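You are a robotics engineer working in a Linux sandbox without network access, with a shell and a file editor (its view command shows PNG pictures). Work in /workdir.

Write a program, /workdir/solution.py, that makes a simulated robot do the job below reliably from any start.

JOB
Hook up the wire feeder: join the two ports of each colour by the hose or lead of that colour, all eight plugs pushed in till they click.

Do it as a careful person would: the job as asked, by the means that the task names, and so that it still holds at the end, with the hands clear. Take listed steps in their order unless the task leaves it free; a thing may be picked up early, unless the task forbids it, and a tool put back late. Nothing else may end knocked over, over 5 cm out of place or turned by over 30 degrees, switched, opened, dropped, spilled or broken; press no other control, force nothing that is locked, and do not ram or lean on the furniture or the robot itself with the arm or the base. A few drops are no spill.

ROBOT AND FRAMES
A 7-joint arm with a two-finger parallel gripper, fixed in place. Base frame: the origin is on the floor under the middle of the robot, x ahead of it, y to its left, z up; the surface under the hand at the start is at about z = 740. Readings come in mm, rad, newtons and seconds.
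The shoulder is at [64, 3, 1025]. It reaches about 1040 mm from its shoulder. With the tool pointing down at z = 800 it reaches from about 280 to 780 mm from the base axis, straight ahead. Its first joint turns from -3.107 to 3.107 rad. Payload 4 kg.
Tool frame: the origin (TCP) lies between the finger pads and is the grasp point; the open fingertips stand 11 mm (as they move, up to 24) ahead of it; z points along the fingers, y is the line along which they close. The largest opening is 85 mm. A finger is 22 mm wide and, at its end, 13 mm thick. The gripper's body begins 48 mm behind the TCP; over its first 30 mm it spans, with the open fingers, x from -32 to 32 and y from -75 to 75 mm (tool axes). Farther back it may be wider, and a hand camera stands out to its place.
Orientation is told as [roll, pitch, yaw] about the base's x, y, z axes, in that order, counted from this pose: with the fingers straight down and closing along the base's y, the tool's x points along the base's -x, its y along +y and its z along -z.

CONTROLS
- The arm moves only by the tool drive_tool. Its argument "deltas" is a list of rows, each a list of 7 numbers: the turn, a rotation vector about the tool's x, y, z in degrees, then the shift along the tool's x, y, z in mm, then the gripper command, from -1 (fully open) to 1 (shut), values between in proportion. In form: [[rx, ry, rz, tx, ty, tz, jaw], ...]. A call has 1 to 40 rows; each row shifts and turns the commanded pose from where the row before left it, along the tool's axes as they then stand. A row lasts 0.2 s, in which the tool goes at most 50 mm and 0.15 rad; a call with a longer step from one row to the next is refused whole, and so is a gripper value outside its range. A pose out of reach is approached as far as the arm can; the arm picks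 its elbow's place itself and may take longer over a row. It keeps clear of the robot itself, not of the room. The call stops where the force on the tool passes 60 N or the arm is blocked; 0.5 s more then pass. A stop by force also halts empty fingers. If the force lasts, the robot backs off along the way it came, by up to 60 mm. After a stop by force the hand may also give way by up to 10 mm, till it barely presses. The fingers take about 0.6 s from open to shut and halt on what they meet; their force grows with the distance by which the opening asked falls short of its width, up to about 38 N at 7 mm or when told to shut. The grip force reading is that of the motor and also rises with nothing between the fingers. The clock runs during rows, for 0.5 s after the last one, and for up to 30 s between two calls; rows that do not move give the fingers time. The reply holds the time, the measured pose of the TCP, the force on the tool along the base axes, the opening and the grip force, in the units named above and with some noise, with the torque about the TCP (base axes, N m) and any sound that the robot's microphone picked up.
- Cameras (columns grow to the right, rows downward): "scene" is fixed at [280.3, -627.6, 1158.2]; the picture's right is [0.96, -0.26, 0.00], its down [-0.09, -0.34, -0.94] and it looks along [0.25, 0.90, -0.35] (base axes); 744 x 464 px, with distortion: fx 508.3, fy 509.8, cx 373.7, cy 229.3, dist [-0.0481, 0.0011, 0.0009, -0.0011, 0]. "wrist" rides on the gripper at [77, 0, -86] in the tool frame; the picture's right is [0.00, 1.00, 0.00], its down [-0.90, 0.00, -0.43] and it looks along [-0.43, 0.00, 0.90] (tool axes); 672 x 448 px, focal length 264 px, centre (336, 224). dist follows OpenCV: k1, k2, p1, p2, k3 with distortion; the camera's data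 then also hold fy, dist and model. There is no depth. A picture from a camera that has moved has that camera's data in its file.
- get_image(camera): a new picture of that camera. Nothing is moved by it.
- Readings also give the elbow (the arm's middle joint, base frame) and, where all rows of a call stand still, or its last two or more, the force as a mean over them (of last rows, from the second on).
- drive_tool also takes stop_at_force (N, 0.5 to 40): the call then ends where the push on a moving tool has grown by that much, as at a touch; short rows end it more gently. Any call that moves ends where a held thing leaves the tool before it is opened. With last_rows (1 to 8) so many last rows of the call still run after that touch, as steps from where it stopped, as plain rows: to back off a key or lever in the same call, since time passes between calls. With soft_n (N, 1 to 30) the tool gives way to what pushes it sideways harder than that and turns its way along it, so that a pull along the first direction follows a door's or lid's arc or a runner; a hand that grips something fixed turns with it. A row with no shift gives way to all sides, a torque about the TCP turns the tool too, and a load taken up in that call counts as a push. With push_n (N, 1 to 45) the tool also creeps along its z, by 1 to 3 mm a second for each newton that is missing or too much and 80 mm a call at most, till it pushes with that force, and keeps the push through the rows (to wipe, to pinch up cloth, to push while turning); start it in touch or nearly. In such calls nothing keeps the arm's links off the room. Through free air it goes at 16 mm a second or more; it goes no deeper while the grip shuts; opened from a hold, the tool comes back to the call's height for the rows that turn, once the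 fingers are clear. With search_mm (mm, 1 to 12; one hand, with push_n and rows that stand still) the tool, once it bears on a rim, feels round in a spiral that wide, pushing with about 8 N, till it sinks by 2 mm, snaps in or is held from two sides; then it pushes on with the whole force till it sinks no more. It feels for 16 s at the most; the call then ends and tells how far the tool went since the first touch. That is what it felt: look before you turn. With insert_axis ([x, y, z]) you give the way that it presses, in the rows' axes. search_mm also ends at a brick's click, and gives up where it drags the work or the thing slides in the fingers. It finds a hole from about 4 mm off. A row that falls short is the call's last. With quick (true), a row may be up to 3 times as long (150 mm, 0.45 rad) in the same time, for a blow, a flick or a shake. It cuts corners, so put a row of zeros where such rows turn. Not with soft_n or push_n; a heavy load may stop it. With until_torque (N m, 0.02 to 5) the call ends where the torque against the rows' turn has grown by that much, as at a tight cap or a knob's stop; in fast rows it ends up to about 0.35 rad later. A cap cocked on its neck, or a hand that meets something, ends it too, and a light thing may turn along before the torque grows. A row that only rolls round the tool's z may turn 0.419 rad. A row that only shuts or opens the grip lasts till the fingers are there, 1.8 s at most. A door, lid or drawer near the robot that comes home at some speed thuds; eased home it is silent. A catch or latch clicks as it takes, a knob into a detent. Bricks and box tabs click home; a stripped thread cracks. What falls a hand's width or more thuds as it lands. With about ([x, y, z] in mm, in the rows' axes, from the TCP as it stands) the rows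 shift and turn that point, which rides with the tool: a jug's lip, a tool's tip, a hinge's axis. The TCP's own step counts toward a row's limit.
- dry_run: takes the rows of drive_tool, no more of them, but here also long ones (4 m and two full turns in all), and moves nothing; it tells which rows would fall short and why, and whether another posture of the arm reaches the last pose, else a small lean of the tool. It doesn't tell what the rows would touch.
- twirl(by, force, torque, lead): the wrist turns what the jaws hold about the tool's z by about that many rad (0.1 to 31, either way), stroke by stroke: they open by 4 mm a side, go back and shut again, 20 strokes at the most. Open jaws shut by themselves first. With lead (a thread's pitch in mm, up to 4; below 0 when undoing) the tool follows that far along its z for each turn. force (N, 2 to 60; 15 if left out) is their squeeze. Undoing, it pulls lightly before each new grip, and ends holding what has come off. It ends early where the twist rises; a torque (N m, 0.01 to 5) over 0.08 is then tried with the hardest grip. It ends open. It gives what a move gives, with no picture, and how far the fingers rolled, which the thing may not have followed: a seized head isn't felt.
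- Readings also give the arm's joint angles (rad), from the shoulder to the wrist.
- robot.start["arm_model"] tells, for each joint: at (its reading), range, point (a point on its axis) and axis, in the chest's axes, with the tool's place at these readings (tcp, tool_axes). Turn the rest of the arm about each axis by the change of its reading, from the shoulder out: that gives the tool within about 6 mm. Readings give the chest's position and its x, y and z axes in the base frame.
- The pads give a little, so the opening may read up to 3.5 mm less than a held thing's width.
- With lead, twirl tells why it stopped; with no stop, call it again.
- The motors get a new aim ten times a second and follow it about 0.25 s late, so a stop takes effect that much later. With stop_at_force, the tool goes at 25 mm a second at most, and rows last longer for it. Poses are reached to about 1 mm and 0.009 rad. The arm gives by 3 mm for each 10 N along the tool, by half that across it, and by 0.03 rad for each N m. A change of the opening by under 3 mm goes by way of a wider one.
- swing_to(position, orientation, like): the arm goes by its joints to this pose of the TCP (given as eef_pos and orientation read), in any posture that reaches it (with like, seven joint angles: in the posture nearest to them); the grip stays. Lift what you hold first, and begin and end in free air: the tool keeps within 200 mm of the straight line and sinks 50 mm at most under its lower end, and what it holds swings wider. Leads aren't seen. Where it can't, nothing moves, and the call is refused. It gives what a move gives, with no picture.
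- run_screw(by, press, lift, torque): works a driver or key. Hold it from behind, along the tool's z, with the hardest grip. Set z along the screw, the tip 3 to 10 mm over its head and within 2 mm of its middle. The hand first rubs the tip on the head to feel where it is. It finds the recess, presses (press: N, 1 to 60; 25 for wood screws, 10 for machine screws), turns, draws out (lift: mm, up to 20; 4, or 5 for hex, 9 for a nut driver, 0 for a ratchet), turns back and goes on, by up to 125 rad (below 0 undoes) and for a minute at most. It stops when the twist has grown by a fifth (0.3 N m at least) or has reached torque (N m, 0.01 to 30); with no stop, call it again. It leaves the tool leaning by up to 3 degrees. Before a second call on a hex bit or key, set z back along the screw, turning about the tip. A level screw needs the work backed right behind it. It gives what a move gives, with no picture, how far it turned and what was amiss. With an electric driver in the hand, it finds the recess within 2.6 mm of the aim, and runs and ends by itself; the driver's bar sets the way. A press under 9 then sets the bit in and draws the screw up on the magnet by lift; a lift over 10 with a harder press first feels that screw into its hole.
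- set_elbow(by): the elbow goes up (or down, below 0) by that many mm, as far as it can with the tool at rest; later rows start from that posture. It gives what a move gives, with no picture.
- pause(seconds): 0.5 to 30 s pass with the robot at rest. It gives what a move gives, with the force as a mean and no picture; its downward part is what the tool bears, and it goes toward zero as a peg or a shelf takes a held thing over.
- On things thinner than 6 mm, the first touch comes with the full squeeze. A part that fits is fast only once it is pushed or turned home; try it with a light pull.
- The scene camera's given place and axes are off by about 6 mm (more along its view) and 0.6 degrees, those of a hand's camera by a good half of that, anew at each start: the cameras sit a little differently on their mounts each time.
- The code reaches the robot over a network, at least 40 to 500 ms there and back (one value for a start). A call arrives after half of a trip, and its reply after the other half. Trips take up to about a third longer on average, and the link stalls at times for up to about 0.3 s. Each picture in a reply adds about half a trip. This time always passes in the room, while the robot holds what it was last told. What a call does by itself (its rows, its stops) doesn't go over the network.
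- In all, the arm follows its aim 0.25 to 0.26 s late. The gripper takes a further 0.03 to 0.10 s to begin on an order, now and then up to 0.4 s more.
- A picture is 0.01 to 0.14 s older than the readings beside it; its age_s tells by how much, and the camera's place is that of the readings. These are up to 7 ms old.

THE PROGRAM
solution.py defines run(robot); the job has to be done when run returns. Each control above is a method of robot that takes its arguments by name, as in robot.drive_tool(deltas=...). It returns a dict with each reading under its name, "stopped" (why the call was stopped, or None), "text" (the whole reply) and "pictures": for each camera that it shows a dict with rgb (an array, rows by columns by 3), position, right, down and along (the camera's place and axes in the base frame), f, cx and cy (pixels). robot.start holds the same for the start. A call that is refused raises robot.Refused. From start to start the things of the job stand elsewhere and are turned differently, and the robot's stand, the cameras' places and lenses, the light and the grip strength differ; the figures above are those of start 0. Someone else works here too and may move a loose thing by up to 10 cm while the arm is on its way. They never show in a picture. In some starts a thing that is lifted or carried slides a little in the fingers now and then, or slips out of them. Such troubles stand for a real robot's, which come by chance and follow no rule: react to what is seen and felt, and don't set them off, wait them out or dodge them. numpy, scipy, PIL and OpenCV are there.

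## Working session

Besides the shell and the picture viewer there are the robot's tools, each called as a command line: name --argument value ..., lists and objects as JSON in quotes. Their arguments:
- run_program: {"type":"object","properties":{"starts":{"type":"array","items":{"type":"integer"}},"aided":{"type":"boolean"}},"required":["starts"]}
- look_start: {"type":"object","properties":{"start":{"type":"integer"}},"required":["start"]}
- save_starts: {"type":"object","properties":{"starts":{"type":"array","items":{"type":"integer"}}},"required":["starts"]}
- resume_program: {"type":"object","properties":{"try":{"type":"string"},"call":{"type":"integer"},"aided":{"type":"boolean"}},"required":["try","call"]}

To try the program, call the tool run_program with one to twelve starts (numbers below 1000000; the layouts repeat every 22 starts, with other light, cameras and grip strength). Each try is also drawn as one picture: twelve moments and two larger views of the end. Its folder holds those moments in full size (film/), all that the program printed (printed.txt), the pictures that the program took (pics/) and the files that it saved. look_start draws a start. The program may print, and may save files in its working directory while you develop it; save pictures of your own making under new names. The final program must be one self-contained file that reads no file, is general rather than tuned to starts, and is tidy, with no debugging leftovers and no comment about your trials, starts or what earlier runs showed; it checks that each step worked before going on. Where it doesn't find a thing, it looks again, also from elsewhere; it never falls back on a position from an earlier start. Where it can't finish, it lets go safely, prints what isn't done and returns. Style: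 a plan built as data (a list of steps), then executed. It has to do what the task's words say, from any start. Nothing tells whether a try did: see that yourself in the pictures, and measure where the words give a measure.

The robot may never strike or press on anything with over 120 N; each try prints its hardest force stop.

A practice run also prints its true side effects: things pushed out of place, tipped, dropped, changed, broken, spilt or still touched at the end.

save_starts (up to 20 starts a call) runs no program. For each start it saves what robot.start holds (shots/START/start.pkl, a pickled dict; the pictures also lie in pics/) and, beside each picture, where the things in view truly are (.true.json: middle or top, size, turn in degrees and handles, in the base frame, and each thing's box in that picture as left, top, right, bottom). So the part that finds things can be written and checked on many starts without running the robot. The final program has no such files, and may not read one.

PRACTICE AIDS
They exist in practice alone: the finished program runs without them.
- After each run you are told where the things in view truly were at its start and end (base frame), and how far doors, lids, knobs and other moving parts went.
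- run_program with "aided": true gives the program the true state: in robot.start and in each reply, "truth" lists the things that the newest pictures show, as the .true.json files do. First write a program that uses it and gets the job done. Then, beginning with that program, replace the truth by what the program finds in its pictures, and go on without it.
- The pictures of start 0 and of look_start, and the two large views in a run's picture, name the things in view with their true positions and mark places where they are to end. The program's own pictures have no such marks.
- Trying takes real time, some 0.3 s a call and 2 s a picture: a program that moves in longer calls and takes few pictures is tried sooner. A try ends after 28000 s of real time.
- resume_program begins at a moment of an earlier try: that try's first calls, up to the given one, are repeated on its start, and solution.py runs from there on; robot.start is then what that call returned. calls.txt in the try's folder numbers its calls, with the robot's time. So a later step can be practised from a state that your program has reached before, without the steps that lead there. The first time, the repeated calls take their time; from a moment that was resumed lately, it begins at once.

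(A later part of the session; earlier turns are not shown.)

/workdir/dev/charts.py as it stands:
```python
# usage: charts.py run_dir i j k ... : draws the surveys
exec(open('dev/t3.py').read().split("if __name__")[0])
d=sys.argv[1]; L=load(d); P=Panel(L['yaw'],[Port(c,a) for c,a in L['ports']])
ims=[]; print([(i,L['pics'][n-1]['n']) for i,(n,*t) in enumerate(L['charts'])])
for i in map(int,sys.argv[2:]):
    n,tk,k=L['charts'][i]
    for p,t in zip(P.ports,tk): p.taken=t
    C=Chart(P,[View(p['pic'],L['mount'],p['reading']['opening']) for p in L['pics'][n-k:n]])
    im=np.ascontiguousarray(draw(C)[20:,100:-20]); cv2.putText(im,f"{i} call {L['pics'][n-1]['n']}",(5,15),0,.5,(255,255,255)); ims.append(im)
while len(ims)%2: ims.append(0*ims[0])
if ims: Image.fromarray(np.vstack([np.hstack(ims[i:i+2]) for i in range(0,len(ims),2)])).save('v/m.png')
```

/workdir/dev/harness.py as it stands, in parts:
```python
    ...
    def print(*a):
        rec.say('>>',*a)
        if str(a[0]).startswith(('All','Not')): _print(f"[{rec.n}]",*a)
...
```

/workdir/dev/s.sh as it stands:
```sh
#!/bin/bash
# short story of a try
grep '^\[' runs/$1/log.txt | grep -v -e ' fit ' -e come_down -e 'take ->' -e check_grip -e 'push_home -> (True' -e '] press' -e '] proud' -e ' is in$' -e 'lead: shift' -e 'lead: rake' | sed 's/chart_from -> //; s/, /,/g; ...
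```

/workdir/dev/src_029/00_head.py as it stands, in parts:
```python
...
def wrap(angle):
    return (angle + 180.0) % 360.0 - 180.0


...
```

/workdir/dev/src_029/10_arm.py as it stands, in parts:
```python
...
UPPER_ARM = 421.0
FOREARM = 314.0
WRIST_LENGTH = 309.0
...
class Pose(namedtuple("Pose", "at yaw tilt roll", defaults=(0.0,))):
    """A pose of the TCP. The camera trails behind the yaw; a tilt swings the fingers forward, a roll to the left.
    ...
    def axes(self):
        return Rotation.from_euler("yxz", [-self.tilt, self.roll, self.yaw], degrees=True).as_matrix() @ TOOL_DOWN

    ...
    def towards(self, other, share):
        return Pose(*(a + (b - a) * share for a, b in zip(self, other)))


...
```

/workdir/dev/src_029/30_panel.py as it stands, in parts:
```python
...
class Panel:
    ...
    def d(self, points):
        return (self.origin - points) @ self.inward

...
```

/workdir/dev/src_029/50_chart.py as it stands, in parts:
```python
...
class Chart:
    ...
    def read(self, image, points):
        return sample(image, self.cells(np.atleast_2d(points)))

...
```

View /workdir/v/m.png

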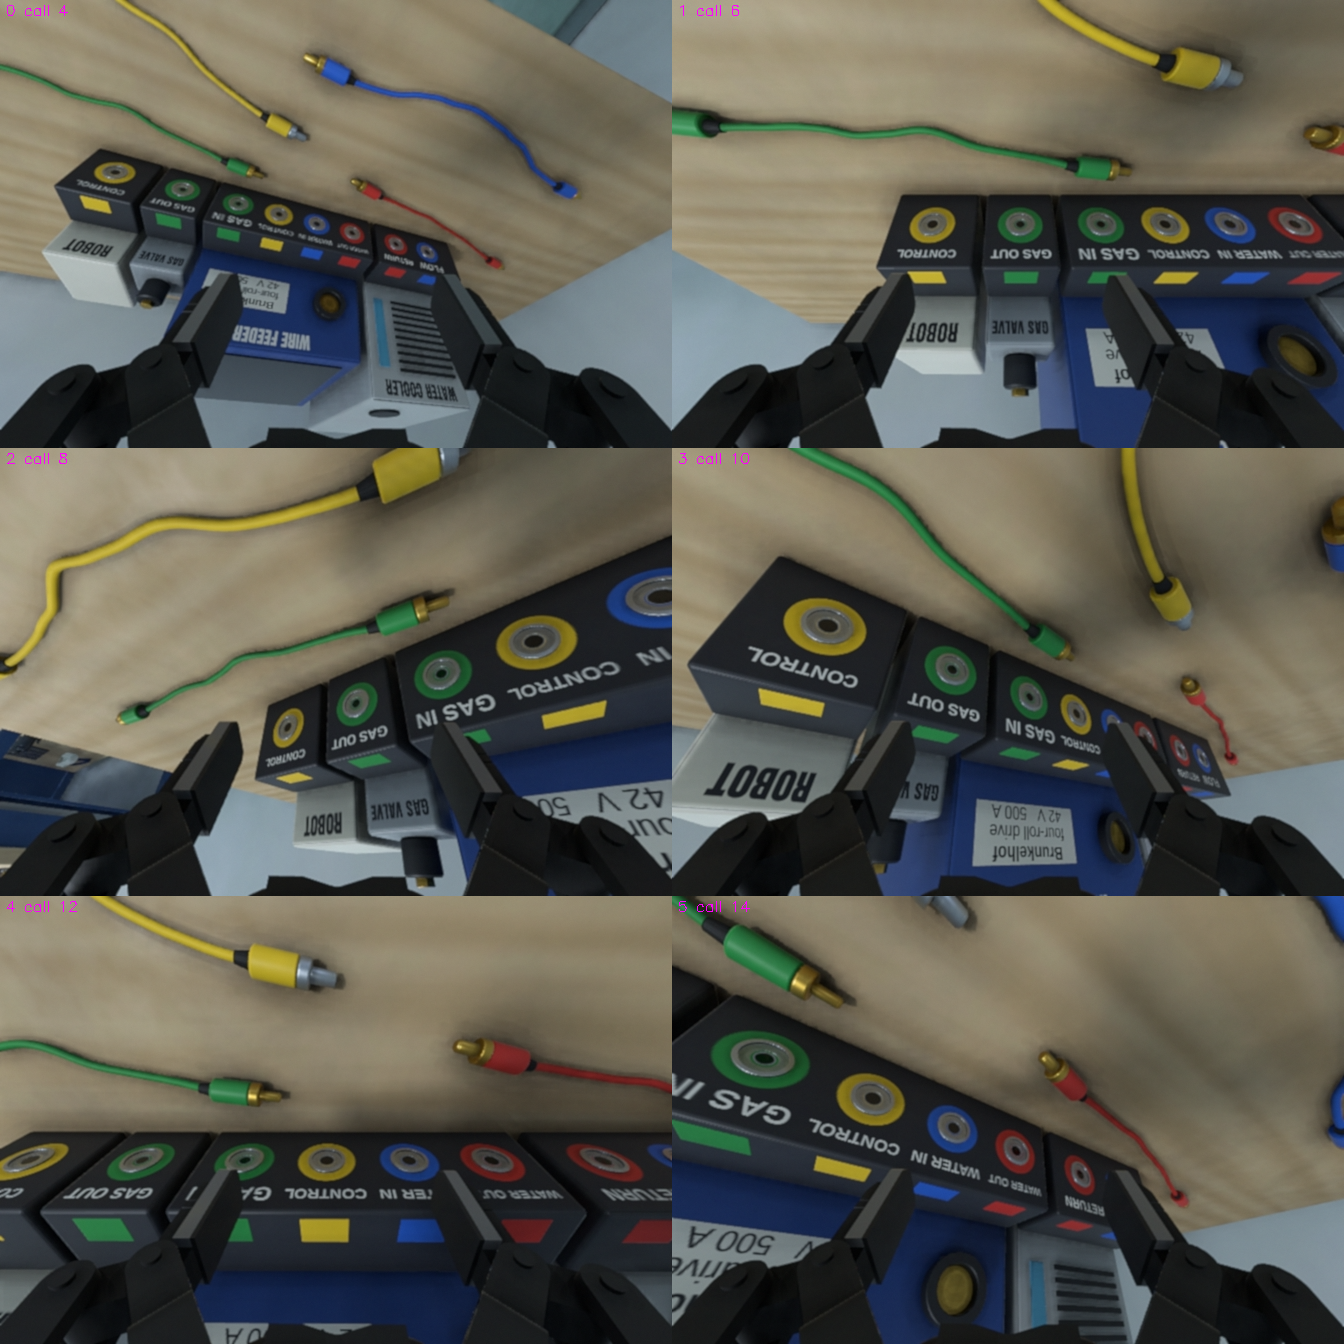

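```bash
cd /workdir && cat > dev/t16.py <<'E'
import re,glob,numpy as np,sys
exec(open('src/00_head.py').read()+open('src/10_arm.py').read())
sh=np.array([64,3,1025.])
def bend(pose):
    f=pose.axes[:,2]; w=pose.at-WRIST_LENGTH*f-sh; s=np.linalg.norm(w)
    fa=np.arccos(min(1,(s*s+FOREARM**2-UPPER_ARM**2)/(2*s*FOREARM)))
    return np.degrees(np.arccos(f@w/s)-fa)
for f in sorted(glob.glob(sys.argv[1]+'/log.txt')):
    out=[]; prev=None
    for l in open(f):
        m=re.match(r"\s+(\d+) [\d.]+ (\w+) .*? p\[(.*?)\] o\[(.*?)\] .* q6=(\S+) q7=(\S+)",l)
        if not m or m[2]=='swing': continue
        at=np.array(eval(m[3])); o=eval(m[4]); 
        p,r,y=Rotation.from_euler('xyz',o,degrees=True).as_euler('yxz',degrees=True)
        pose=Pose(at,y,-p,r); q6=float(m[5])
        mid=min(bend(prev.towards(pose._replace(yaw=prev.yaw+wrap(pose.yaw-prev.yaw)),s)) for s in np.linspace(0,1,9)) if prev else 99
        if q6>-0.33 or mid<3: out.append(f"{m[1]}:q6={q6:.2f},b={bend(pose):.0f},mid={mid:.0f},t={-p:.0f}")
        prev=pose
    if out: print(f[5:-8],len(out),' '.join(out[:7]))
E
python3 dev/t16.py 'runs/02[5-9]_start*'
```

```text
025_start104 9 7:q6=-0.32,b=9,mid=9,t=27 17:q6=-0.33,b=13,mid=11,t=22 503:q6=0.11,b=-6,mid=-6,t=29 505:q6=0.06,b=-4,mid=-6,t=29 506:q6=0.02,b=-1,mid=-4,t=28 507:q6=-0.02,b=0,mid=-1,t=28 508:q6=0.01,b=-1,mid=-1,t=29
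025_start71 1 9:q6=-0.48,b=11,mid=2,t=30
025_start74 1 9:q6=-0.49,b=11,mid=2,t=30
025_start77 1 9:q6=-0.49,b=11,mid=2,t=30
025_start89 1 9:q6=-0.45,b=10,mid=3,t=30
025_start90 1 9:q6=-0.47,b=11,mid=2,t=30
025_start93 1 9:q6=-0.43,b=9,mid=2,t=30
025_start95 1 9:q6=-0.35,b=7,mid=1,t=30
025_start97 1 9:q6=-0.48,b=11,mid=2,t=30
025_start99 1 9:q6=-0.48,b=11,mid=3,t=30
026_start100 1 9:q6=-0.46,b=11,mid=2,t=30
026_start101 1 9:q6=-0.48,b=12,mid=2,t=30
026_start105 2 7:q6=-0.30,b=9,mid=9,t=27 17:q6=-0.32,b=12,mid=11,t=22
026_start107 8 7:q6=-0.31,b=9,mid=9,t=27 17:q6=-0.31,b=12,mid=10,t=22 651:q6=-0.32,b=9,mid=9,t=12 652:q6=-0.28,b=8,mid=8,t=12 653:q6=-0.26,b=7,mid=7,t=12 655:q6=-0.26,b=7,mid=7,t=12 656:q6=-0.26,b=7,mid=7,t=12
026_start109 5 17:q6=-0.32,b=12,mid=11,t=22 20:q6=-0.33,b=14,mid=13,t=22 350:q6=-0.27,b=12,mid=12,t=12 351:q6=-0.23,b=10,mid=10,t=12 352:q6=-0.23,b=10,mid=10,t=12
026_start112 1 9:q6=-0.47,b=11,mid=1,t=30
026_start115 1 9:q6=-0.42,b=9,mid=3,t=30
026_start121 1 9:q6=-0.46,b=10,mid=2,t=30
026_start126 3 7:q6=-0.31,b=9,mid=9,t=27 95:q6=-0.25,b=3,mid=3,t=22 97:q6=-0.28,b=5,mid=3,t=22
026_start137 1 9:q6=-0.45,b=10,mid=2,t=30
026_start94 1 7:q6=-0.33,b=9,mid=9,t=27
027_start102 1 9:q6=-0.48,b=11,mid=3,t=30
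027_start103 1 9:q6=-0.46,b=11,mid=2,t=30
027_start106 1 9:q6=-0.50,b=12,mid=3,t=30
027_start108 2 5:q6=-0.31,b=7,mid=7,t=27 9:q6=-0.35,b=7,mid=0,t=30
027_start143 1 9:q6=-0.48,b=11,mid=2,t=30
027_start148 3 243:q6=-0.31,b=13,mid=13,t=5 244:q6=-0.28,b=11,mid=11,t=5 245:q6=-0.28,b=11,mid=11,t=5
027_start159 1 9:q6=-0.50,b=12,mid=3,t=30
027_start165 1 9:q6=-0.46,b=11,mid=2,t=30
027_start88 1 9:q6=-0.48,b=12,mid=3,t=30
027_start91 1 9:q6=-0.47,b=11,mid=2,t=30
027_start92 1 9:q6=-0.47,b=11,mid=2,t=30
028_start165 1 9:q6=-0.47,b=11,mid=2,t=30
028_start166 1 9:q6=-0.50,b=12,mid=2,t=30
028_start169 1 9:q6=-0.45,b=10,mid=2,t=30
028_start170 3 7:q6=-0.30,b=8,mid=8,t=27 266:q6=-0.30,b=12,mid=12,t=5 267:q6=-0.29,b=12,mid=12,t=5
028_start173 1 17:q6=-0.33,b=12,mid=11,t=22
028_start175 5 174:q6=-0.32,b=13,mid=13,t=13 175:q6=-0.32,b=13,mid=13,t=13 424:q6=-0.30,b=13,mid=13,t=12 425:q6=-0.26,b=11,mid=11,t=12 426:q6=-0.26,b=11,mid=11,t=12
028_start177 1 9:q6=-0.45,b=10,mid=2,t=30
028_start178 1 9:q6=-0.47,b=11,mid=2,t=30
028_start179 1 9:q6=-0.48,b=11,mid=2,t=30
028_start181 1 9:q6=-0.47,b=11,mid=2,t=30
028_start187 1 9:q6=-0.50,b=12,mid=3,t=30
029_start167 1 9:q6=-0.48,b=11,mid=2,t=30
029_start168 1 9:q6=-0.47,b=11,mid=2,t=30
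029_start169 1 9:q6=-0.47,b=11,mid=2,t=30
029_start171 1 7:q6=-0.33,b=10,mid=10,t=27
029_start172 1 9:q6=-0.46,b=11,mid=3,t=30
029_start174 1 9:q6=-0.33,b=6,mid=1,t=30
029_start180 1 9:q6=-0.46,b=11,mid=2,t=30
029_start182 1 35:q6=-0.29,b=13,mid=13,t=20
029_start183 30 5:q6=-0.30,b=8,mid=8,t=27 9:q6=0.23,b=7,mid=-2,t=30 11:q6=1.03,b=47,mid=7,t=5 13:q6=0.28,b=8,mid=8,t=27 15:q6=1.28,b=28,mid=7,t=27 16:q6=1.36,b=32,mid=28,t=27 17:q6=1.33,b=42,mid=30,t=20
029_start184 1 9:q6=-0.44,b=10,mid=1,t=30
029_start185 1 9:q6=-0.47,b=11,mid=2,t=30
029_start186 3 308:q6=-0.29,b=13,mid=13,t=12 309:q6=-0.26,b=11,mid=11,t=12 310:q6=-0.27,b=12,mid=11,t=12
```

```bash
cd /workdir && dev/s.sh 029_start169 100 | grep -v -e measure -e hold | cut -c1-150 | sed -n '8,60p'; python3 dev/charts.py runs/029_start169 4 5 17 18 19 20
```

```text
[110 229s] g[(-418,71,-90),(-105,73,96)] b[(-38,181,-90),(337,176,90)] y[(-358,140,-96),(17,115,90)]
[110 229s] plug_in ('green',(-105,73,748),'->',(-86,0,779))
[138 284s] g[(-317,124,-78)] b[(336,175,84),(-38,182,-90)] y[(-356,141,-96),(15,115,90)]
[146 296s] g[(-317,124,-78)] b[(336,175,84),(-38,182,-90)] y[(-356,141,-96),(15,115,90)]
[154 308s] g[(-316,124,-78)] b[(337,177,90),(-38,181,-90)] y[(-357,141,-96),(16,115,90)]
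[162 320s] g[(-316,124,-78)] b[(337,177,90),(-38,181,-90)] y[(-357,141,-96),(16,115,90)]
[170 332s] g[(-316,125,-78)] b[(337,177,90),(-38,182,-90)] y[(-356,141,-96),(16,115,90)]
[178 344s] g[(-316,125,-78)] b[(337,177,90),(-38,182,-90)] y[(-356,141,-96),(16,115,90)]
[186 356s] g[(-316,124,-78)] b[(337,177,90),(-38,182,-90)] y[(-355,141,-96),(16,115,90)]
[194 368s] g[(-316,124,-78)] b[(337,177,90),(-38,182,-90)] y[(-355,141,-96),(16,115,90)]
[202 380s] g[(-317,125,-78)] b[(337,176,90),(-38,182,-90)] y[(-355,141,-96),(16,115,90)]
[210 393s] g[(-317,125,-78)] b[(337,176,90),(-38,182,-90)] y[(-355,141,-96),(16,115,90)]
[218 405s] g[(-316,124,-78)] b[(-37,182,-90),(337,176,90)] y[(-355,141,-96),(16,115,90)]
[226 418s] g[(-316,124,-78)] b[(-37,182,-90),(337,176,90)] y[(-355,141,-96),(16,115,90)]
[234 429s] g[(-316,124,-78)] b[(-38,182,-90),(337,176,90)] y[(-355,141,-96),(15,115,90)]
[234 429s] plug_in ('yellow',(15,115,748),'->',(-28,0,779))
[262 484s] g[(-311,123,-78)] b[(337,177,90),(-36,182,-90)] y[]
[262 484s] shift ('yellow',(-73,275,764),30,22.0,'->',(-184,185,764),90)
[285 534s] g[(-309,124,-78)] b[(337,177,90),(-38,182,-90)] y[(-290,196,-96)]
[285 534s] plug_in ('yellow',(-290,196,748),'->',(-239,0,779))
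[313 591s] g[(-310,123,-78)] b[(337,177,90),(-38,182,-90)]
[313 591s] plug_in ('blue',(-38,182,748),'->',(30,0,779))
[342 653s] g[(-310,124,-78)] b[]
[342 653s] shift ('blue',(70,263,765),163,22.0,'->',(185,165,765),90)
[363 703s] g[(-309,124,-78)] b[(307,160,96)]
[363 703s] plug_in ('blue',(307,160,748),'->',(226,0,779))
[398 771s] g[(-310,124,-78)]
[398 771s] plug_in ('green',(-310,124,748),'->',(-159,0,779))
[427 837s] >> All eight plugs are in.
[(0, 28), (1, 53), (2, 81), (3, 110), (4, 138), (5, 146), (6, 154), (7, 162), (8, 170), (9, 178), (10, 186), (11, 194), (12, 202), (13, 210), (14, 218), (15, 226), (16, 234), (17, 262), (18, 285), (19, 313), (20, 342), (21, 363), (22, 398)]
```

View /workdir/v/m.png

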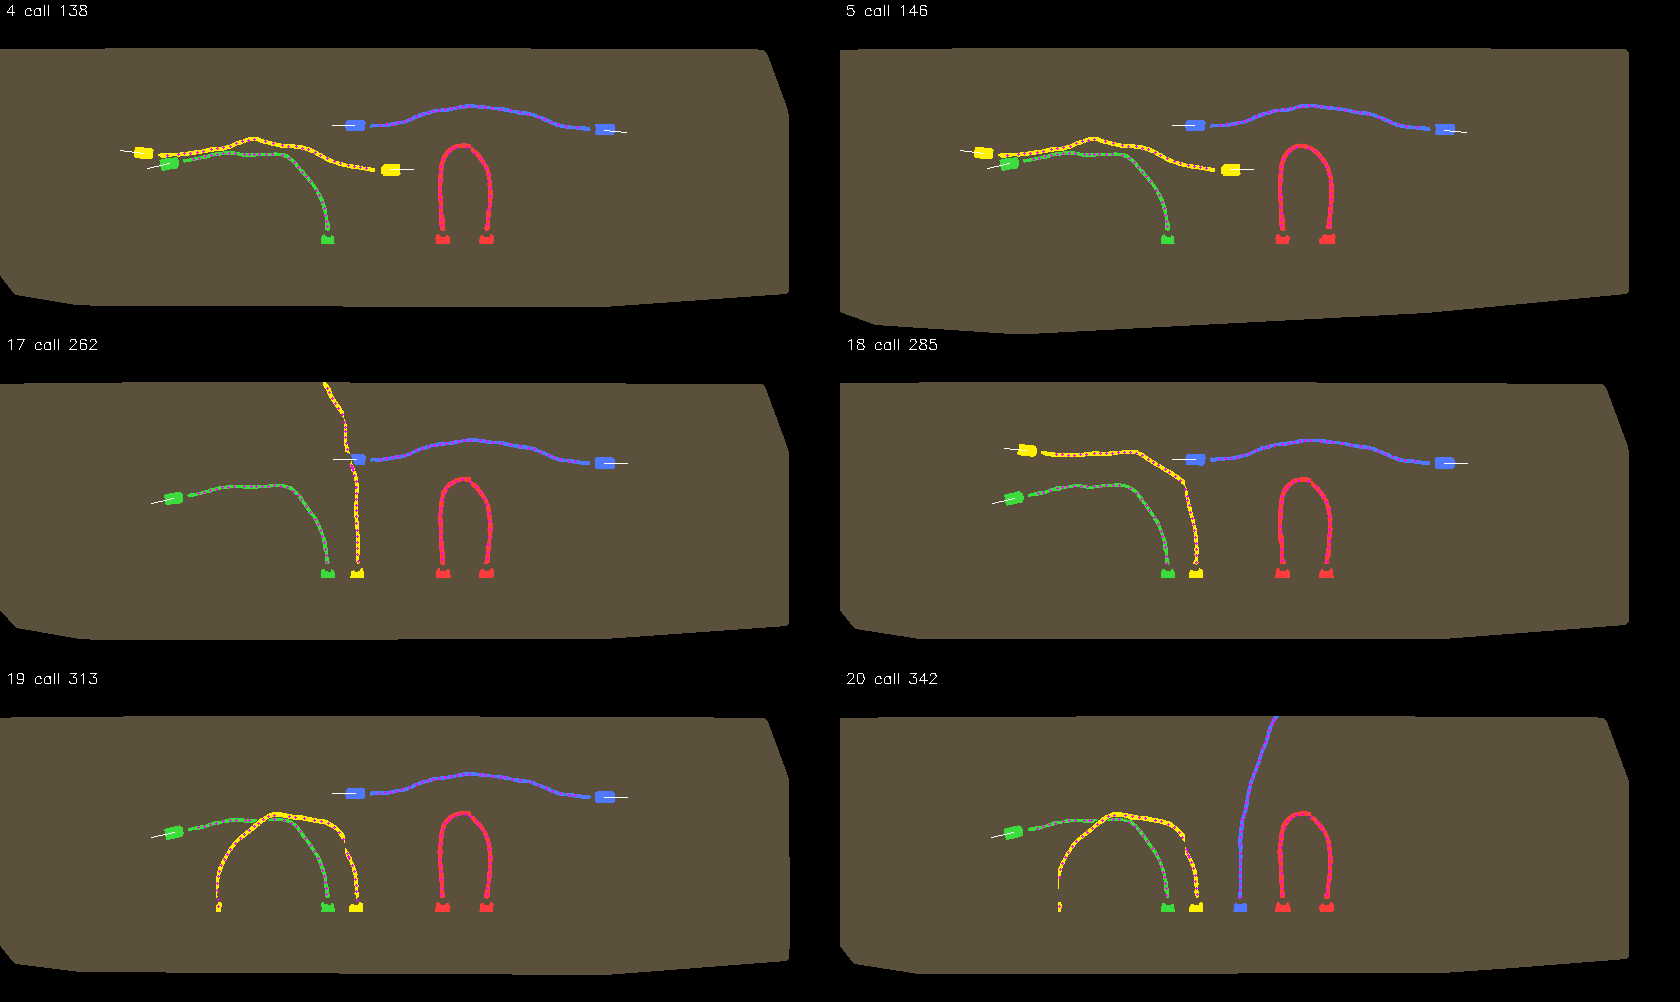

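```bash
cd /workdir && grep -c 'no place to take' runs/02*_start*/log.txt | grep -v ':0'; dev/s.sh 029_start185 40 | grep -v -e hold | cut -c1-170; echo; dev/s.sh 029_start167 45 | grep -v -e hold | cut -c1-170 | tail -28; python3 dev/charts.py runs/029_start185 0 1 2 3 4 5
```

```text
runs/020_start0/log.txt:16
runs/021_start11/log.txt:24
runs/022_start13/log.txt:11
runs/024_start71/log.txt:4
runs/029_start169/log.txt:6
[28 63s] r[(408,77,90),(96,63,-84)] g[(-109,43,96),(-419,11,-78)] b[(64,109,-72),(422,216,108)] y[(-292,115,-72),(64,214,108)]
[28 63s] plug_in ('green',(-419,11,749),'->',(-159,0,780))
[32 71s] measure -> ((-419,11,749),0,'tilt',12.0,'w',28.0,'roll',0.0,'perch',False)
[55 128s] r[(294,63,-84),(606,67,90)] g[(59,73,54)] b[(65,110,-72),(424,217,108)] y[(-294,114,-72),(64,214,108)]
[55 128s] >> RESCUE red plug_in 200 (612,67,749)
[55 128s] plug_in ('red',(294,63,749),'->',(88,0,780))
[59 136s] measure -> ((292,62,749),0,'tilt',5.0,'w',58.0,'roll',8.0,'perch',False)
[83 189s] r[(304,191,102)] g[(59,80,60)] b[(423,214,102),(65,110,-72)] y[(-292,115,-72),(64,214,108)]
[83 189s] shift ('green',(2,111,766),64,22.0,'->',(-40,165,766),90)
[102 228s] r[(304,190,102)] g[(34,196,96)] b[(423,213,102),(64,113,-72)] y[(-294,114,-72),(66,215,102)]
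[102 228s] shift ('green',(-124,151,766),149,22.0,'->',(-95,151,766),115)
[110 253s] >> connect: the hand or the lead has snagged
[122 274s] r[(304,191,102)] g[(34,199,102)] b[(424,213,102),(64,114,-72)] y[(-282,119,-78),(78,227,108)]
[122 274s] plug_in ('green',(34,199,749),'->',(-86,0,780))
[126 282s] measure -> ((35,200,749),0,'tilt',12.0,'w',28.0,'roll',0.0,'perch',True)
[143 314s] r[(304,190,102)] g[(39,197,102)] b[(422,213,102),(64,113,-72)] y[(-282,119,-78),(79,222,108)]
[143 314s] plug_in ('green',(39,197,749),'->',(-86,0,780))
[147 322s] measure -> ((41,198,749),0,'tilt',12.0,'w',28.0,'roll',0.0,'perch',True)
[168 372s] r[(304,190,102)] b[(423,213,102),(64,113,-72)] y[(-282,119,-78),(78,223,114)]
[168 372s] plug_in ('red',(304,190,749),'->',(166,0,780))
[172 380s] measure -> ((304,191,749),0,'tilt',12.0,'w',28.0,'roll',0.0,'perch',True)
[178 392s] regrip (304,167,749)
[196 434s] b[(422,217,102),(61,112,-78)] y[(-282,120,-78),(77,222,114)]
[196 434s] plug_in ('yellow',(77,222,749),'->',(-28,0,780))
[200 443s] measure -> ((78,224,749),0,'tilt',12.0,'w',28.0,'roll',0.0,'perch',False)
[224 499s] b[(423,216,102),(62,113,-72)] y[]
[224 499s] shift ('yellow',(-46,271,765),20,22.0,'->',(-189,165,765),90)
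[245 549s] b[(423,219,108),(62,112,-78)] y[(-299,182,-102)]
[245 549s] plug_in ('yellow',(-299,182,749),'->',(-239,0,780))
[249 558s] measure -> ((-301,182,749),0,'tilt',12.0,'w',28.0,'roll',0.0,'perch',False)
[271 605s] b[(422,219,108),(62,113,-78)]
[271 605s] plug_in ('blue',(62,113,749),'->',(30,0,780))

[86 182s] plug_in ('green',(-41,82,748),'->',(-86,0,779))
[90 189s] measure -> ((-39,82,748),0,'tilt',12.0,'w',28.0,'roll',0.0,'perch',False)
[114 235s] g[(-333,130,-78)] b[(460,150,90),(85,156,-96)] y[(-84,201,108),(-441,90,-72)]
[114 235s] plug_in ('green',(-333,130,748),'->',(-159,0,779))
[118 242s] measure -> ((-333,128,748),0,'tilt',12.0,'w',28.0,'roll',0.0,'perch',True)
[126 255s] regrip (-324,103,748)
[130 274s] >> connect: the green plug does not sit well in the fingers
[143 295s] g[(-270,167,-90)] b[(460,150,90),(86,155,-90)] y[(-83,201,108),(-440,91,-72)]
[143 295s] plug_in ('green',(-270,167,748),'->',(-159,0,779))
[147 302s] measure -> ((-271,166,748),0,'tilt',12.0,'w',28.0,'roll',0.0,'perch',True)
[153 314s] regrip (-271,134,747)
[171 354s] b[(460,149,90),(85,156,-90)] y[(-83,200,108),(-440,92,-66)]
[171 354s] plug_in ('yellow',(-83,200,748),'->',(-28,0,779))
[175 362s] measure -> ((-82,199,748),0,'tilt',12.0,'w',28.0,'roll',0.0,'perch',False)
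[200 415s] b[(461,150,90),(85,155,-90)] y[(-297,180,-96)]
[200 415s] plug_in ('yellow',(-297,180,748),'->',(-239,0,779))
[204 423s] measure -> ((-298,180,748),0,'tilt',12.0,'w',28.0,'roll',0.0,'perch',False)
[225 466s] b[(460,150,90),(86,155,-90)]
[225 466s] plug_in ('blue',(86,155,748),'->',(30,0,779))
[229 474s] >> connect: the blue plug does not lie as it was charted
[239 488s] b[(461,150,90),(84,155,-90)]
[239 488s] plug_in ('blue',(461,150,748),'->',(226,0,779))
[243 497s] measure -> ((458,149,748),0,'tilt',22.0,'w',28.0,'roll',0.0,'perch',False)
[267 550s] b[]
[267 550s] shift ('blue',(190,274,765),15,22.0,'->',(95,218,765),73)
[288 595s] b[(-6,264,-120)]
[288 595s] shift ('blue',(21,249,765),63,22.0,'->',(-29,208,765),70)
[308 633s] b[(-26,213,-102)]
[(0, 28), (1, 55), (2, 83), (3, 102), (4, 122), (5, 143), (6, 168), (7, 196), (8, 224), (9, 245), (10, 271), (11, 296), (12, 319)]
```

View /workdir/v/m.png

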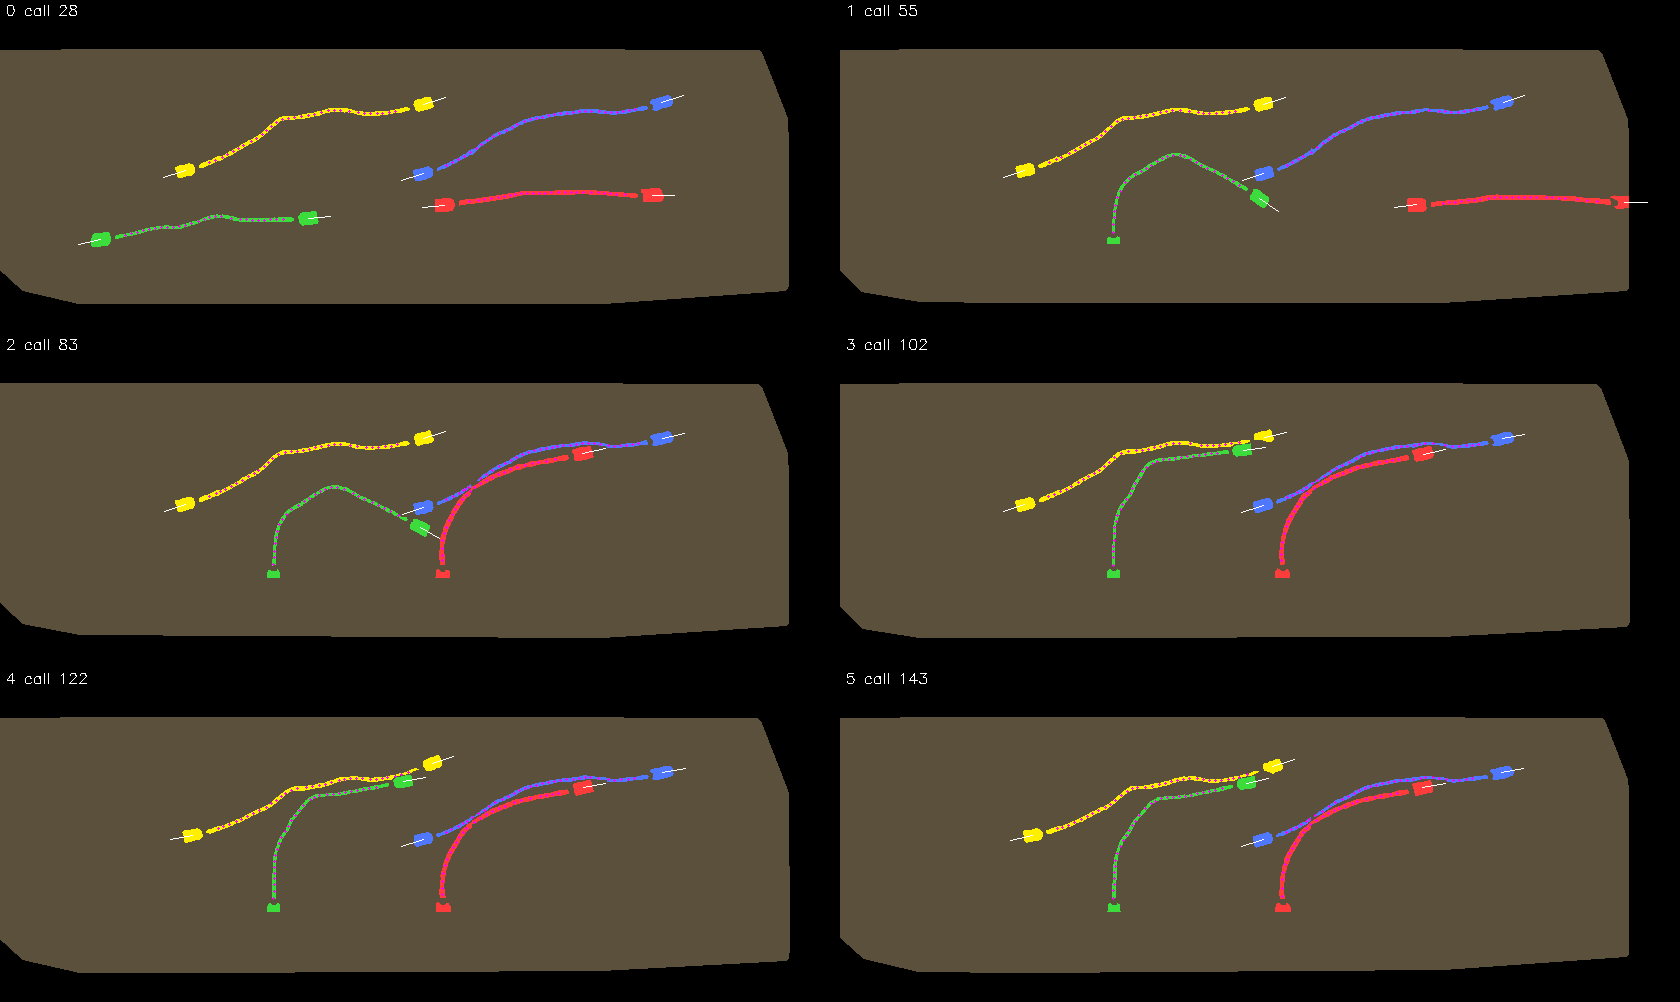

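```bash
cd /workdir && cat > dev/t17.py <<'E'
import re,glob,numpy as np,sys
def parse(l):
    return {c:eval(v) for c,v in re.findall(r"([rgby])(\[.*?\])",l.split('->',1)[1])}
rows=[]
for f in sorted(glob.glob('runs/02[3-9]_start*/log.txt')+glob.glob('runs/03*_start*/log.txt')):
    prev=None; mv=None; n=-1
    for l in open(f):
        if not l.startswith('['): continue
        if 'chart_from ->' in l:
            cur=parse(l); n+=1
            if prev and mv:
                big=0,None
                for c in cur:
                    if c!=mv[1][0] and len(prev.get(c,[]))==2 and cur[c]:
                        a=np.array(sorted(prev[c]))[:,:2]; b=np.array(sorted(cur[c]))[:,:2]
                        d=max(np.linalg.norm(a-x,axis=1).min() for x in b) if len(b)==1 else np.linalg.norm(a-b,axis=1).min()
                        if d>big[0]: big=d,c
                    elif c!=mv[1][0] and len(prev.get(c,[]))==2 and not cur[c]: big=999,c
                rows.append((f[5:-8],n-1,mv,prev,cur,big))
            prev=cur; mv=None
        m=re.search(r"\] (plug_in|shift|rake) (\(.*\))",l)
        if m:
            a=eval(m[2]); mv=(m[1],a[0] if m[1]!='rake' else '?',a)
print(len(rows))
for name,n,mv,prev,cur,big in rows:
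    first=mv[0]=='plug_in' and len(prev.get(mv[1][0],[]))==2
    push=0
    if first:
        p=min(prev[mv[1][0]],key=lambda q:abs(q[0]-mv[2][1][0])); push=(mv[2][3][0]-p[0])*-np.sign(p[2])
    if mv[0]!='rake' and (big[0]>50 or push>60):
        print(name,n,mv[0],mv[1],mv[2][1][:2],'first' if first else '',f'push={push:.0f}',prev[mv[1][0]] if first else '','| moved',big[1],round(big[0]),(prev[big[1]],cur[big[1]]) if big[0]>50 else '')
E
python3 dev/t17.py | sed 's/, /,/g' | cut -c1-210
```

```text
951
023_start44 0 plug_in red (-49,64) first push=137 [(255,12,96),(-49,64,-108)] | moved b 4 
023_start44 3 plug_in green (-4,167) first push=82 [(-307,99,-78),(-4,167,102)] | moved b 1 
023_start44 5 plug_in blue (475,75) first push=249 [(475,75,78),(108,119,-90)] | moved y 2 
023_start46 0 plug_in green (-388,13) first push=229 [(-388,13,-84),(-75,26,90)] | moved b 4 
023_start46 3 plug_in red (396,75) first push=230 [(85,32,-78),(396,75,96)] | moved y 7 
023_start47 2 plug_in red (280,61) first push=114 [(280,61,90),(-32,34,-84)] | moved y 1 
023_start47 5 plug_in yellow (-467,160) first push=228 [(-467,160,-90),(-94,144,90)] | moved b 1 
023_start48 0 plug_in red (7,76) first push=81 [(7,76,-78),(319,112,96)] | moved b 1 
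023_start48 2 plug_in green (59,196) first push=145 [(59,196,108),(-239,103,-72)] | moved b 1 
023_start53 0 plug_in green (-419,10) first push=260 [(-419,10,-78),(-108,42,90)] | moved r 194 ([(407,78,90),(96,63,-84)],[(289,85,-90),(601,75,90)])
023_start53 6 plug_in yellow (64,214) first push=92 [(-294,114,-72),(64,214,108)] | moved None 0 
023_start55 7 plug_in yellow (66,187) first push=94 [(66,187,96),(-311,201,-96)] | moved b 2 
023_start55 10 plug_in blue (-43,236) first push=73 [(288,161,54),(-43,236,-78)] | moved None 0 
023_start56 1 plug_in red (-17,41) first push=105 [(286,100,90),(-17,41,-66)] | moved None 0 
023_start56 4 plug_in green (45,165) first push=131 [(-259,225,-102),(45,165,78)] | moved None 0 
023_start56 8 plug_in blue (445,157) first push=219 [(445,157,78),(66,177,-78)] | moved y 1 
023_start56 10 plug_in yellow (-476,82) first push=237 [(-476,82,-84),(-104,113,96)] | moved None 0 
023_start57 0 plug_in red (414,83) first push=248 [(414,83,96),(104,50,-78)] | moved g 15 
023_start57 9 plug_in blue (464,145) first push=238 [(464,145,90),(89,156,-90)] | moved None 0 
023_start58 0 plug_in red (19,80) first push=69 [(19,80,-90),(331,41,78)] | moved b 1 
023_start62 0 plug_in red (408,-14) first push=242 [(100,53,-96),(408,-14,78)] | moved g 18 
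023_start62 7 plug_in blue (461,131) first push=235 [(461,131,90),(87,119,-84)] | moved None 0 
023_start65 0 plug_in red (379,-21) first push=213 [(72,55,-102),(379,-21,72)] | moved g 2 
024_start67 3 plug_in red (-43,170) first push=131 [(264,108,78),(-43,170,-102)] | moved b 1 
024_start67 5 plug_in yellow (-470,67) first push=232 [(-470,67,-84),(-103,25,78)] | moved b 1 
024_start68 0 plug_in green (-389,13) first push=230 [(-389,13,-84),(-75,26,90)] | moved b 5 
024_start68 3 plug_in red (394,78) first push=228 [(394,78,96),(85,36,-78)] | moved b 13 
024_start68 9 plug_in blue (461,150) first push=234 [(461,150,96),(84,148,-96)] | moved y 1 
024_start72 0 plug_in green (-417,-20) first push=258 [(-417,-20,-78),(-108,35,96)] | moved y 11 
024_start72 1 plug_in green (-259,163) first push=100 [(26,36,60),(-259,163,-108)] | moved y 20 
024_start72 2 plug_in green (69,133)  push=0  | moved y 69 ([(-323,4,-72),(23,153,126)],[(-392,40,-60),(-40,182,108)])
024_start72 5 plug_in red (-60,223) first push=148 [(224,95,66),(-60,223,-120)] | moved b 1 
024_start73 3 plug_in green (-408,82) first push=249 [(-408,82,-96),(-97,38,78)] | moved b 4 
024_start73 5 plug_in green (80,201) first push=166 [(-206,77,-54),(80,201,108)] | moved y 1 
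024_start74 0 plug_in red (27,77) first push=61 [(27,77,-102),(329,-11,72)] | moved g 1 
024_start74 6 plug_in yellow (-399,3) first push=160 [(-399,3,-84),(-29,29,96)] | moved None 0 
024_start74 9 plug_in blue (-55,238) first push=85 [(313,225,84),(-55,238,-84)] | moved None 0 
024_start77 8 plug_in yellow (86,176) first push=114 [(86,176,72),(-272,262,-102)] | moved b 2 
024_start81 0 plug_in red (315,55) first push=149 [(2,34,-84),(315,55,90)] | moved g 24 
024_start81 12 plug_in blue (-38,181) first push=68 [(337,176,90),(-38,181,-90)] | moved None 0 
024_start82 3 plug_in red (266,210) first push=100 [(-13,27,-54),(266,210,126)] | moved y 1 
024_start82 6 plug_in red (-480,-33) first push=568 [(-175,49,102),(-480,-33,-72)] | moved y 1 
024_start82 14 plug_in yellow (78,265) first push=106 [(78,265,84),(-293,291,-90)] | moved None 0 
024_start83 0 plug_in red (408,9) first push=242 [(94,26,-90),(408,9,84)] | moved y 43 
024_start83 6 plug_in green (-275,134) first push=116 [(10,253,108),(-275,134,-66)] | moved None 0 
024_start85 6 plug_in green (75,169) first push=161 [(75,169,78),(-235,201,-90)] | moved None 0 
024_start85 8 plug_in yellow (-430,82) first push=191 [(-430,82,-84),(-56,91,90)] | moved b 3 
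024_start85 10 plug_in blue (-244,279) first push=274 [(-244,279,-108),(127,227,84)] | moved None 0 
024_start86 0 plug_in green (-289,104) first push=130 [(-289,104,-78),(15,162,102)] | moved r 15 
024_start86 2 plug_in red (-86,194) first push=174 [(221,144,78),(-86,194,-96)] | moved b 2 
024_start86 6 plug_in blue (381,18) first push=155 [(7,66,-96),(381,18,78)] | moved y 1 
025_start104 1 plug_in yellow (-325,280) first push=86 [(47,227,84),(-325,280,-102)] | moved r 1 
025_start104 3 plug_in red (350,75) first push=184 [(350,75,90),(38,53,-84)] | moved b 11 
025_start104 17 plug_in blue (320,225) first push=94 [(320,225,102),(-51,168,-78)] | moved None 0 
025_start71 13 plug_in blue (-47,248) first push=77 [(320,182,84),(-47,248,-102)] | moved None 0 
025_start74 6 plug_in yellow (-399,3) first push=160 [(-399,3,-84),(-30,28,90)] | moved b 1 
025_start74 8 plug_in blue (-55,241) first push=85 [(318,226,84),(-55,241,-90)] | moved None 0 
025_start77 7 plug_in yellow (108,182) first push=136 [(108,182,84),(-260,201,-90)] | moved None 0 
025_start77 14 plug_in blue (-59,253) first push=89 [(318,224,90),(-59,253,-102)] | moved None 0 
025_start89 2 plug_in red (-41,171) first push=129 [(264,107,78),(-41,171,-102)] | moved b 1 
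025_start89 4 plug_in yellow (-474,61) first push=235 [(-474,61,-96),(-105,28,78)] | moved b 1 
025_start90 0 plug_in green (-388,12) first push=229 [(-388,12,-84),(-75,26,90)] | moved r 81 ([(395,75,96),(85,33,-78)],[(163,56,-84),(477,86,96)])
025_start90 3 plug_in yellow (-422,220) first push=183 [(-422,220,-96),(-50,289,114)] | moved None 0 
025_start90 5 plug_in red (310,167)  push=0  | moved b 140 ([(452,178,96),(87,106,-78)],[(-23,193,-114),(323,45,66)])
025_start93 15 plug_in blue (-61,248) first push=91 [(298,180,72),(-61,248,-96)] | moved None 0 
025_start95 2 plug_in green (-407,82) first push=248 [(-407,82,-96),(-98,39,78)] | moved b 19 
025_start97 0 plug_in green (-419,11) first push=260 [(-419,11,-78),(-109,44,96)] | moved y 20 
025_start97 3 plug_in red (409,78) first push=243 [(409,78,90),(97,63,-84)] | moved b 2 
025_start99 7 plug_in yellow (74,186) first push=102 [(74,186,90),(-301,216,-102)] | moved None 0 
025_start99 11 plug_in blue (-45,245) first push=75 [(303,161,60),(-45,245,-96)] | moved None 0 
026_start100 1 plug_in red (279,100) first push=113 [(-28,39,-72),(279,100,96)] | moved g 1 
026_start100 4 plug_in green (45,165) first push=131 [(45,165,78),(-260,224,-102)] | moved None 0 
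026_start100 12 plug_in yellow (-477,82) first push=238 [(-477,82,-84),(-104,112,90)] | moved None 0 
026_start101 0 plug_in red (413,82) first push=247 [(413,82,96),(103,49,-78)] | moved g 4 
026_start101 10 plug_in blue (461,149) first push=235 [(461,149,90),(89,138,-84)] | moved None 0 
026_start105 0 plug_in red (406,9) first push=240 [(93,27,-90),(406,9,84)] | moved b 1 
026_start105 3 plug_in green (31,179) first push=117 [(31,179,102),(-271,114,-78)] | moved b 2 
026_start105 5 plug_in yellow (-461,21) first push=222 [(-461,21,-78),(-96,109,102)] | moved b 1 
026_start105 10 plug_in blue (429,66) first push=203 [(429,66,84),(57,111,-96)] | moved None 0 
026_start107 1 plug_in blue (-244,278) first push=274 [(-244,278,-108),(127,212,84)] | moved None 0 
026_start107 4 plug_in green (76,169) first push=162 [(76,169,78),(-234,198,-90)] | moved y 1 
026_start107 11 plug_in yellow (-429,81) first push=190 [(-429,81,-84),(-57,91,90)] | moved None 0 
026_start109 0 plug_in red (378,-20) first push=212 [(73,55,-102),(378,-20,72)] | moved g 8 
026_start112 0 plug_in green (-389,12) first push=230 [(-389,12,-84),(-75,26,90)] | moved b 1 
026_start112 3 plug_in red (394,75) first push=228 [(394,75,96),(85,33,-78)] | moved y 1 
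026_start112 8 plug_in blue (455,162) first push=229 [(455,162,96),(85,106,-78)] | moved y 1 
026_start115 9 plug_in blue (-63,250) first push=93 [(298,182,72),(-63,250,-96)] | moved None 0 
026_start121 8 plug_in yellow (74,186) first push=102 [(74,186,90),(-300,205,-96)] | moved None 0 
026_start121 17 plug_in blue (302,174) first push=76 [(302,174,60),(-41,273,-96)] | moved None 0 
026_start126 7 plug_in yellow (47,227) first push=75 [(-325,276,-102),(47,227,84)] | moved None 0 
026_start137 10 plug_in blue (-47,248) first push=77 [(322,186,84),(-47,248,-102)] | moved None 0 
026_start94 0 plug_in green (-417,-20) first push=258 [(-417,-20,-78),(-109,36,96)] | moved y 26 
026_start94 2 plug_in red (-69,212) first push=157 [(223,104,72),(-69,212,-120)] | moved y 35 
026_start98 2 plug_in red (27,81) first push=61 [(27,81,-90),(341,61,84)] | moved b 2 
027_start102 0 plug_in red (19,81) first push=69 [(19,81,-96),(331,42,84)] | moved b 1 
027_start103 0 plug_in red (315,56) first push=149 [(1,34,-84),(315,56,90)] | moved g 200 ([(-91,34,84),(-403,68,-96)],[(-291,42,84),(-604,62,-90)])
027_start103 6 plug_in blue (-36,169) first push=66 [(-36,169,-90),(337,176,90)] | moved None 0 
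027_start106 0 plug_in red (406,-14) first push=240 [(98,53,-96),(406,-14,78)] | moved g 6 
027_start106 8 plug_in blue (461,131) first push=235 [(461,131,90),(86,122,-84)] | moved None 0 
027_start108 0 plug_in green (-290,104) first push=131 [(-290,104,-78),(15,162,102)] | moved r 40 
027_start108 2 plug_in red (-99,218) first push=187 [(-99,218,-84),(209,248,96)] | moved b 1 
027_start108 5 plug_in blue (381,18) first push=155 [(8,67,-96),(381,18,78)] | moved y 1 
027_start129 3 plug_in green (75,169) first push=161 [(75,169,78),(-234,199,-90)] | moved b 2 
027_start129 6 plug_in yellow (-430,81) first push=191 [(-430,81,-84),(-56,91,90)] | moved b 2 
027_start129 8 plug_in blue (-242,279) first push=272 [(-242,279,-108),(126,204,84)] | moved None 0 
027_start143 9 plug_in blue (-37,253) first push=67 [(333,179,84),(-37,253,-102)] | moved None 0 
027_start148 7 plug_in yellow (46,228) first push=74 [(-325,274,-102),(46,228,84)] | moved None 0 
027_start159 5 plug_in yellow (-342,265) first push=103 [(-342,265,-120),(11,140,72)] | moved b 4 
027_start159 7 plug_in blue (-57,246) first push=87 [(-57,246,-90),(300,183,72)] | moved None 0 
027_start165 9 plug_in blue (-34,254) first push=64 [(341,210,96),(-34,254,-102)] | moved None 0 
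027_start88 0 plug_in red (-49,65) first push=137 [(-49,65,-108),(256,12,96)] | moved b 4 
027_start88 2 plug_in green (-3,167) first push=83 [(-307,98,-78),(-3,167,102)] | moved None 0 
027_start88 4 plug_in blue (468,87) first push=242 [(468,87,72),(111,118,-78)] | moved y 1 
027_start91 2 plug_in red (280,62) first push=114 [(280,62,96),(-31,33,-78)] | moved y 1 
027_start91 5 plug_in yellow (-464,163) first push=225 [(-464,163,-90),(-94,144,90)] | moved b 1 
027_start92 0 plug_in red (8,76) first push=80 [(320,112,96),(8,76,-78)] | moved b 2 
027_start92 2 plug_in green (60,197) first push=146 [(60,197,108),(-238,104,-72)] | moved b 1 
028_start165 7 plug_in yellow (-300,238) first push=61 [(-300,238,-108),(74,185,90)] | moved b 1 
028_start165 9 plug_in blue (-36,253) first push=66 [(325,156,72),(-36,253,-102)] | moved None 0 
028_start166 1 plug_in red (279,102) first push=113 [(279,102,96),(-28,39,-72)] | moved None 0 
028_start166 4 plug_in green (47,166) first push=133 [(47,166,78),(-259,226,-102)] | moved None 0 
028_start166 11 plug_in yellow (-476,84) first push=237 [(-476,84,-84),(-104,113,90)] | moved None 0 
028_start169 0 plug_in red (315,56) first push=149 [(1,34,-84),(315,56,90)] | moved y 39 
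028_start169 9 plug_in yellow (52,120) first push=80 [(52,120,90),(-322,149,-96)] | moved b 1 
028_start169 12 plug_in blue (-38,182) first push=68 [(337,176,90),(-38,182,-90)] | moved None 0 
028_start170 2 plug_in red (350,76) first push=184 [(350,76,90),(38,53,-84)] | moved y 1 
028_start170 7 plug_in yellow (47,228) first push=75 [(47,228,84),(-324,263,-102)] | moved None 0 
028_start173 3 plug_in green (74,169) first push=160 [(74,169,78),(-235,198,-90)] | moved b 1 
028_start173 6 plug_in yellow (-430,81) first push=191 [(-430,81,-90),(-57,91,90)] | moved b 1 
028_start173 8 plug_in blue (-242,278) first push=272 [(-242,278,-108),(127,211,84)] | moved None 0 
028_start175 0 plug_in red (380,-21) first push=214 [(73,55,-102),(380,-21,72)] | moved g 4 
028_start176 0 plug_in red (-47,64) first push=135 [(256,12,96),(-47,64,-108)] | moved b 3 
028_start176 1 plug_in red (320,121)  push=0  | moved b 102 ([(477,71,78),(110,119,-90)],[(3,143,-102),(375,75,84)])
028_start176 2 plug_in green (-306,98) first push=147 [(-306,98,-78),(-5,167,102)] | moved y 2 
028_start177 2 plug_in red (-41,170) first push=129 [(264,107,78),(-41,170,-102)] | moved b 8 
028_start177 4 plug_in yellow (-474,52) first push=235 [(-474,52,-96),(-105,15,72)] | moved None 0 
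028_start178 0 plug_in green (-388,13) first push=229 [(-388,13,-84),(-76,26,90)] | moved y 1 
028_start178 3 plug_in red (395,76) first push=229 [(395,76,96),(85,33,-78)] | moved y 6 
028_start178 7 plug_in blue (456,163) first push=230 [(456,163,96),(87,105,-78)] | moved y 1 
028_start179 2 plug_in red (280,62) first push=114 [(-33,34,-84),(280,62,90)] | moved y 1 
028_start181 5 plug_in yellow (-345,250) first push=106 [(-345,250,-108),(11,141,72)] | moved b 1 
028_start181 7 plug_in blue (-64,242) first push=94 [(299,154,78),(-64,242,-108)] | moved None 0 
028_start187 11 plug_in blue (-58,251) first push=88 [(315,217,84),(-58,251,-96)] | moved None 0 
029_start167 0 plug_in red (414,83) first push=248 [(414,83,96),(104,50,-78)] | moved y 1 
029_start167 8 plug_in blue (461,150) first push=235 [(461,150,90),(84,155,-90)] | moved None 0 
029_start168 0 plug_in red (20,81) first push=68 [(20,81,-96),(330,42,84)] | moved b 2 
029_start169 0 plug_in red (315,56) first push=149 [(2,34,-84),(315,56,90)] | moved g 16 
029_start169 19 plug_in blue (-38,182) first push=68 [(337,177,90),(-38,182,-90)] | moved None 0 
029_start171 0 plug_in red (408,8) first push=242 [(93,26,-90),(408,8,84)] | moved y 37 
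029_start171 4 plug_in green (30,171) first push=116 [(-277,128,-78),(30,171,102)] | moved y 1 
029_start171 7 plug_in yellow (-457,10) first push=218 [(-457,10,-72),(-102,142,108)] | moved None 0 
029_start172 0 plug_in red (407,-14) first push=241 [(99,53,-96),(407,-14,72)] | moved g 18 
029_start172 7 plug_in blue (463,131) first push=237 [(463,131,90),(89,131,-84)] | moved None 0 
029_start174 0 plug_in green (-289,105) first push=130 [(-289,105,-78),(15,162,102)] | moved r 32 
029_start174 2 plug_in red (-98,209) first push=186 [(208,159,78),(-98,209,-96)] | moved b 2 
029_start174 5 plug_in blue (382,18) first push=156 [(8,67,-96),(382,18,78)] | moved None 0 
029_start180 0 plug_in red (8,76) first push=80 [(8,76,-78),(320,111,96)] | moved b 1 
029_start180 1 plug_in red (306,192)  push=0  | moved b 113 ([(436,189,90),(67,139,-78)],[(285,27,48),(-44,162,-90)])
029_start180 2 plug_in green (54,204) first push=140 [(54,204,108),(-241,102,-72)] | moved y 1 
029_start180 4 plug_in yellow (-438,108) first push=199 [(-438,108,-72),(-74,182,102)] | moved None 0 
029_start180 7 plug_in blue (-48,156) first push=78 [(284,26,48),(-48,156,-96)] | moved None 0 
029_start182 3 plug_in red (-66,208) first push=154 [(-66,208,-108),(225,98,66)] | moved y 1 
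029_start182 5 plug_in yellow (54,142) first push=82 [(-299,23,-72),(54,142,102)] | moved b 1 
029_start184 0 plug_in red (26,76) first push=62 [(26,76,-102),(327,-11,72)] | moved b 1 
029_start184 6 plug_in yellow (-398,3) first push=159 [(-398,3,-84),(-29,28,90)] | moved b 3 
029_start184 8 plug_in blue (-56,240) first push=86 [(320,239,90),(-56,240,-90)] | moved None 0 
029_start185 0 plug_in green (-419,11) first push=260 [(-109,43,96),(-419,11,-78)] | moved r 198 ([(408,77,90),(96,63,-84)],[(294,63,-84),(606,67,90)])
029_start185 7 plug_in yellow (77,222) first push=105 [(-282,120,-78),(77,222,114)] | moved b 1 
029_start186 2 plug_in red (28,81) first push=61 [(28,81,-90),(342,61,84)] | moved b 1 
```

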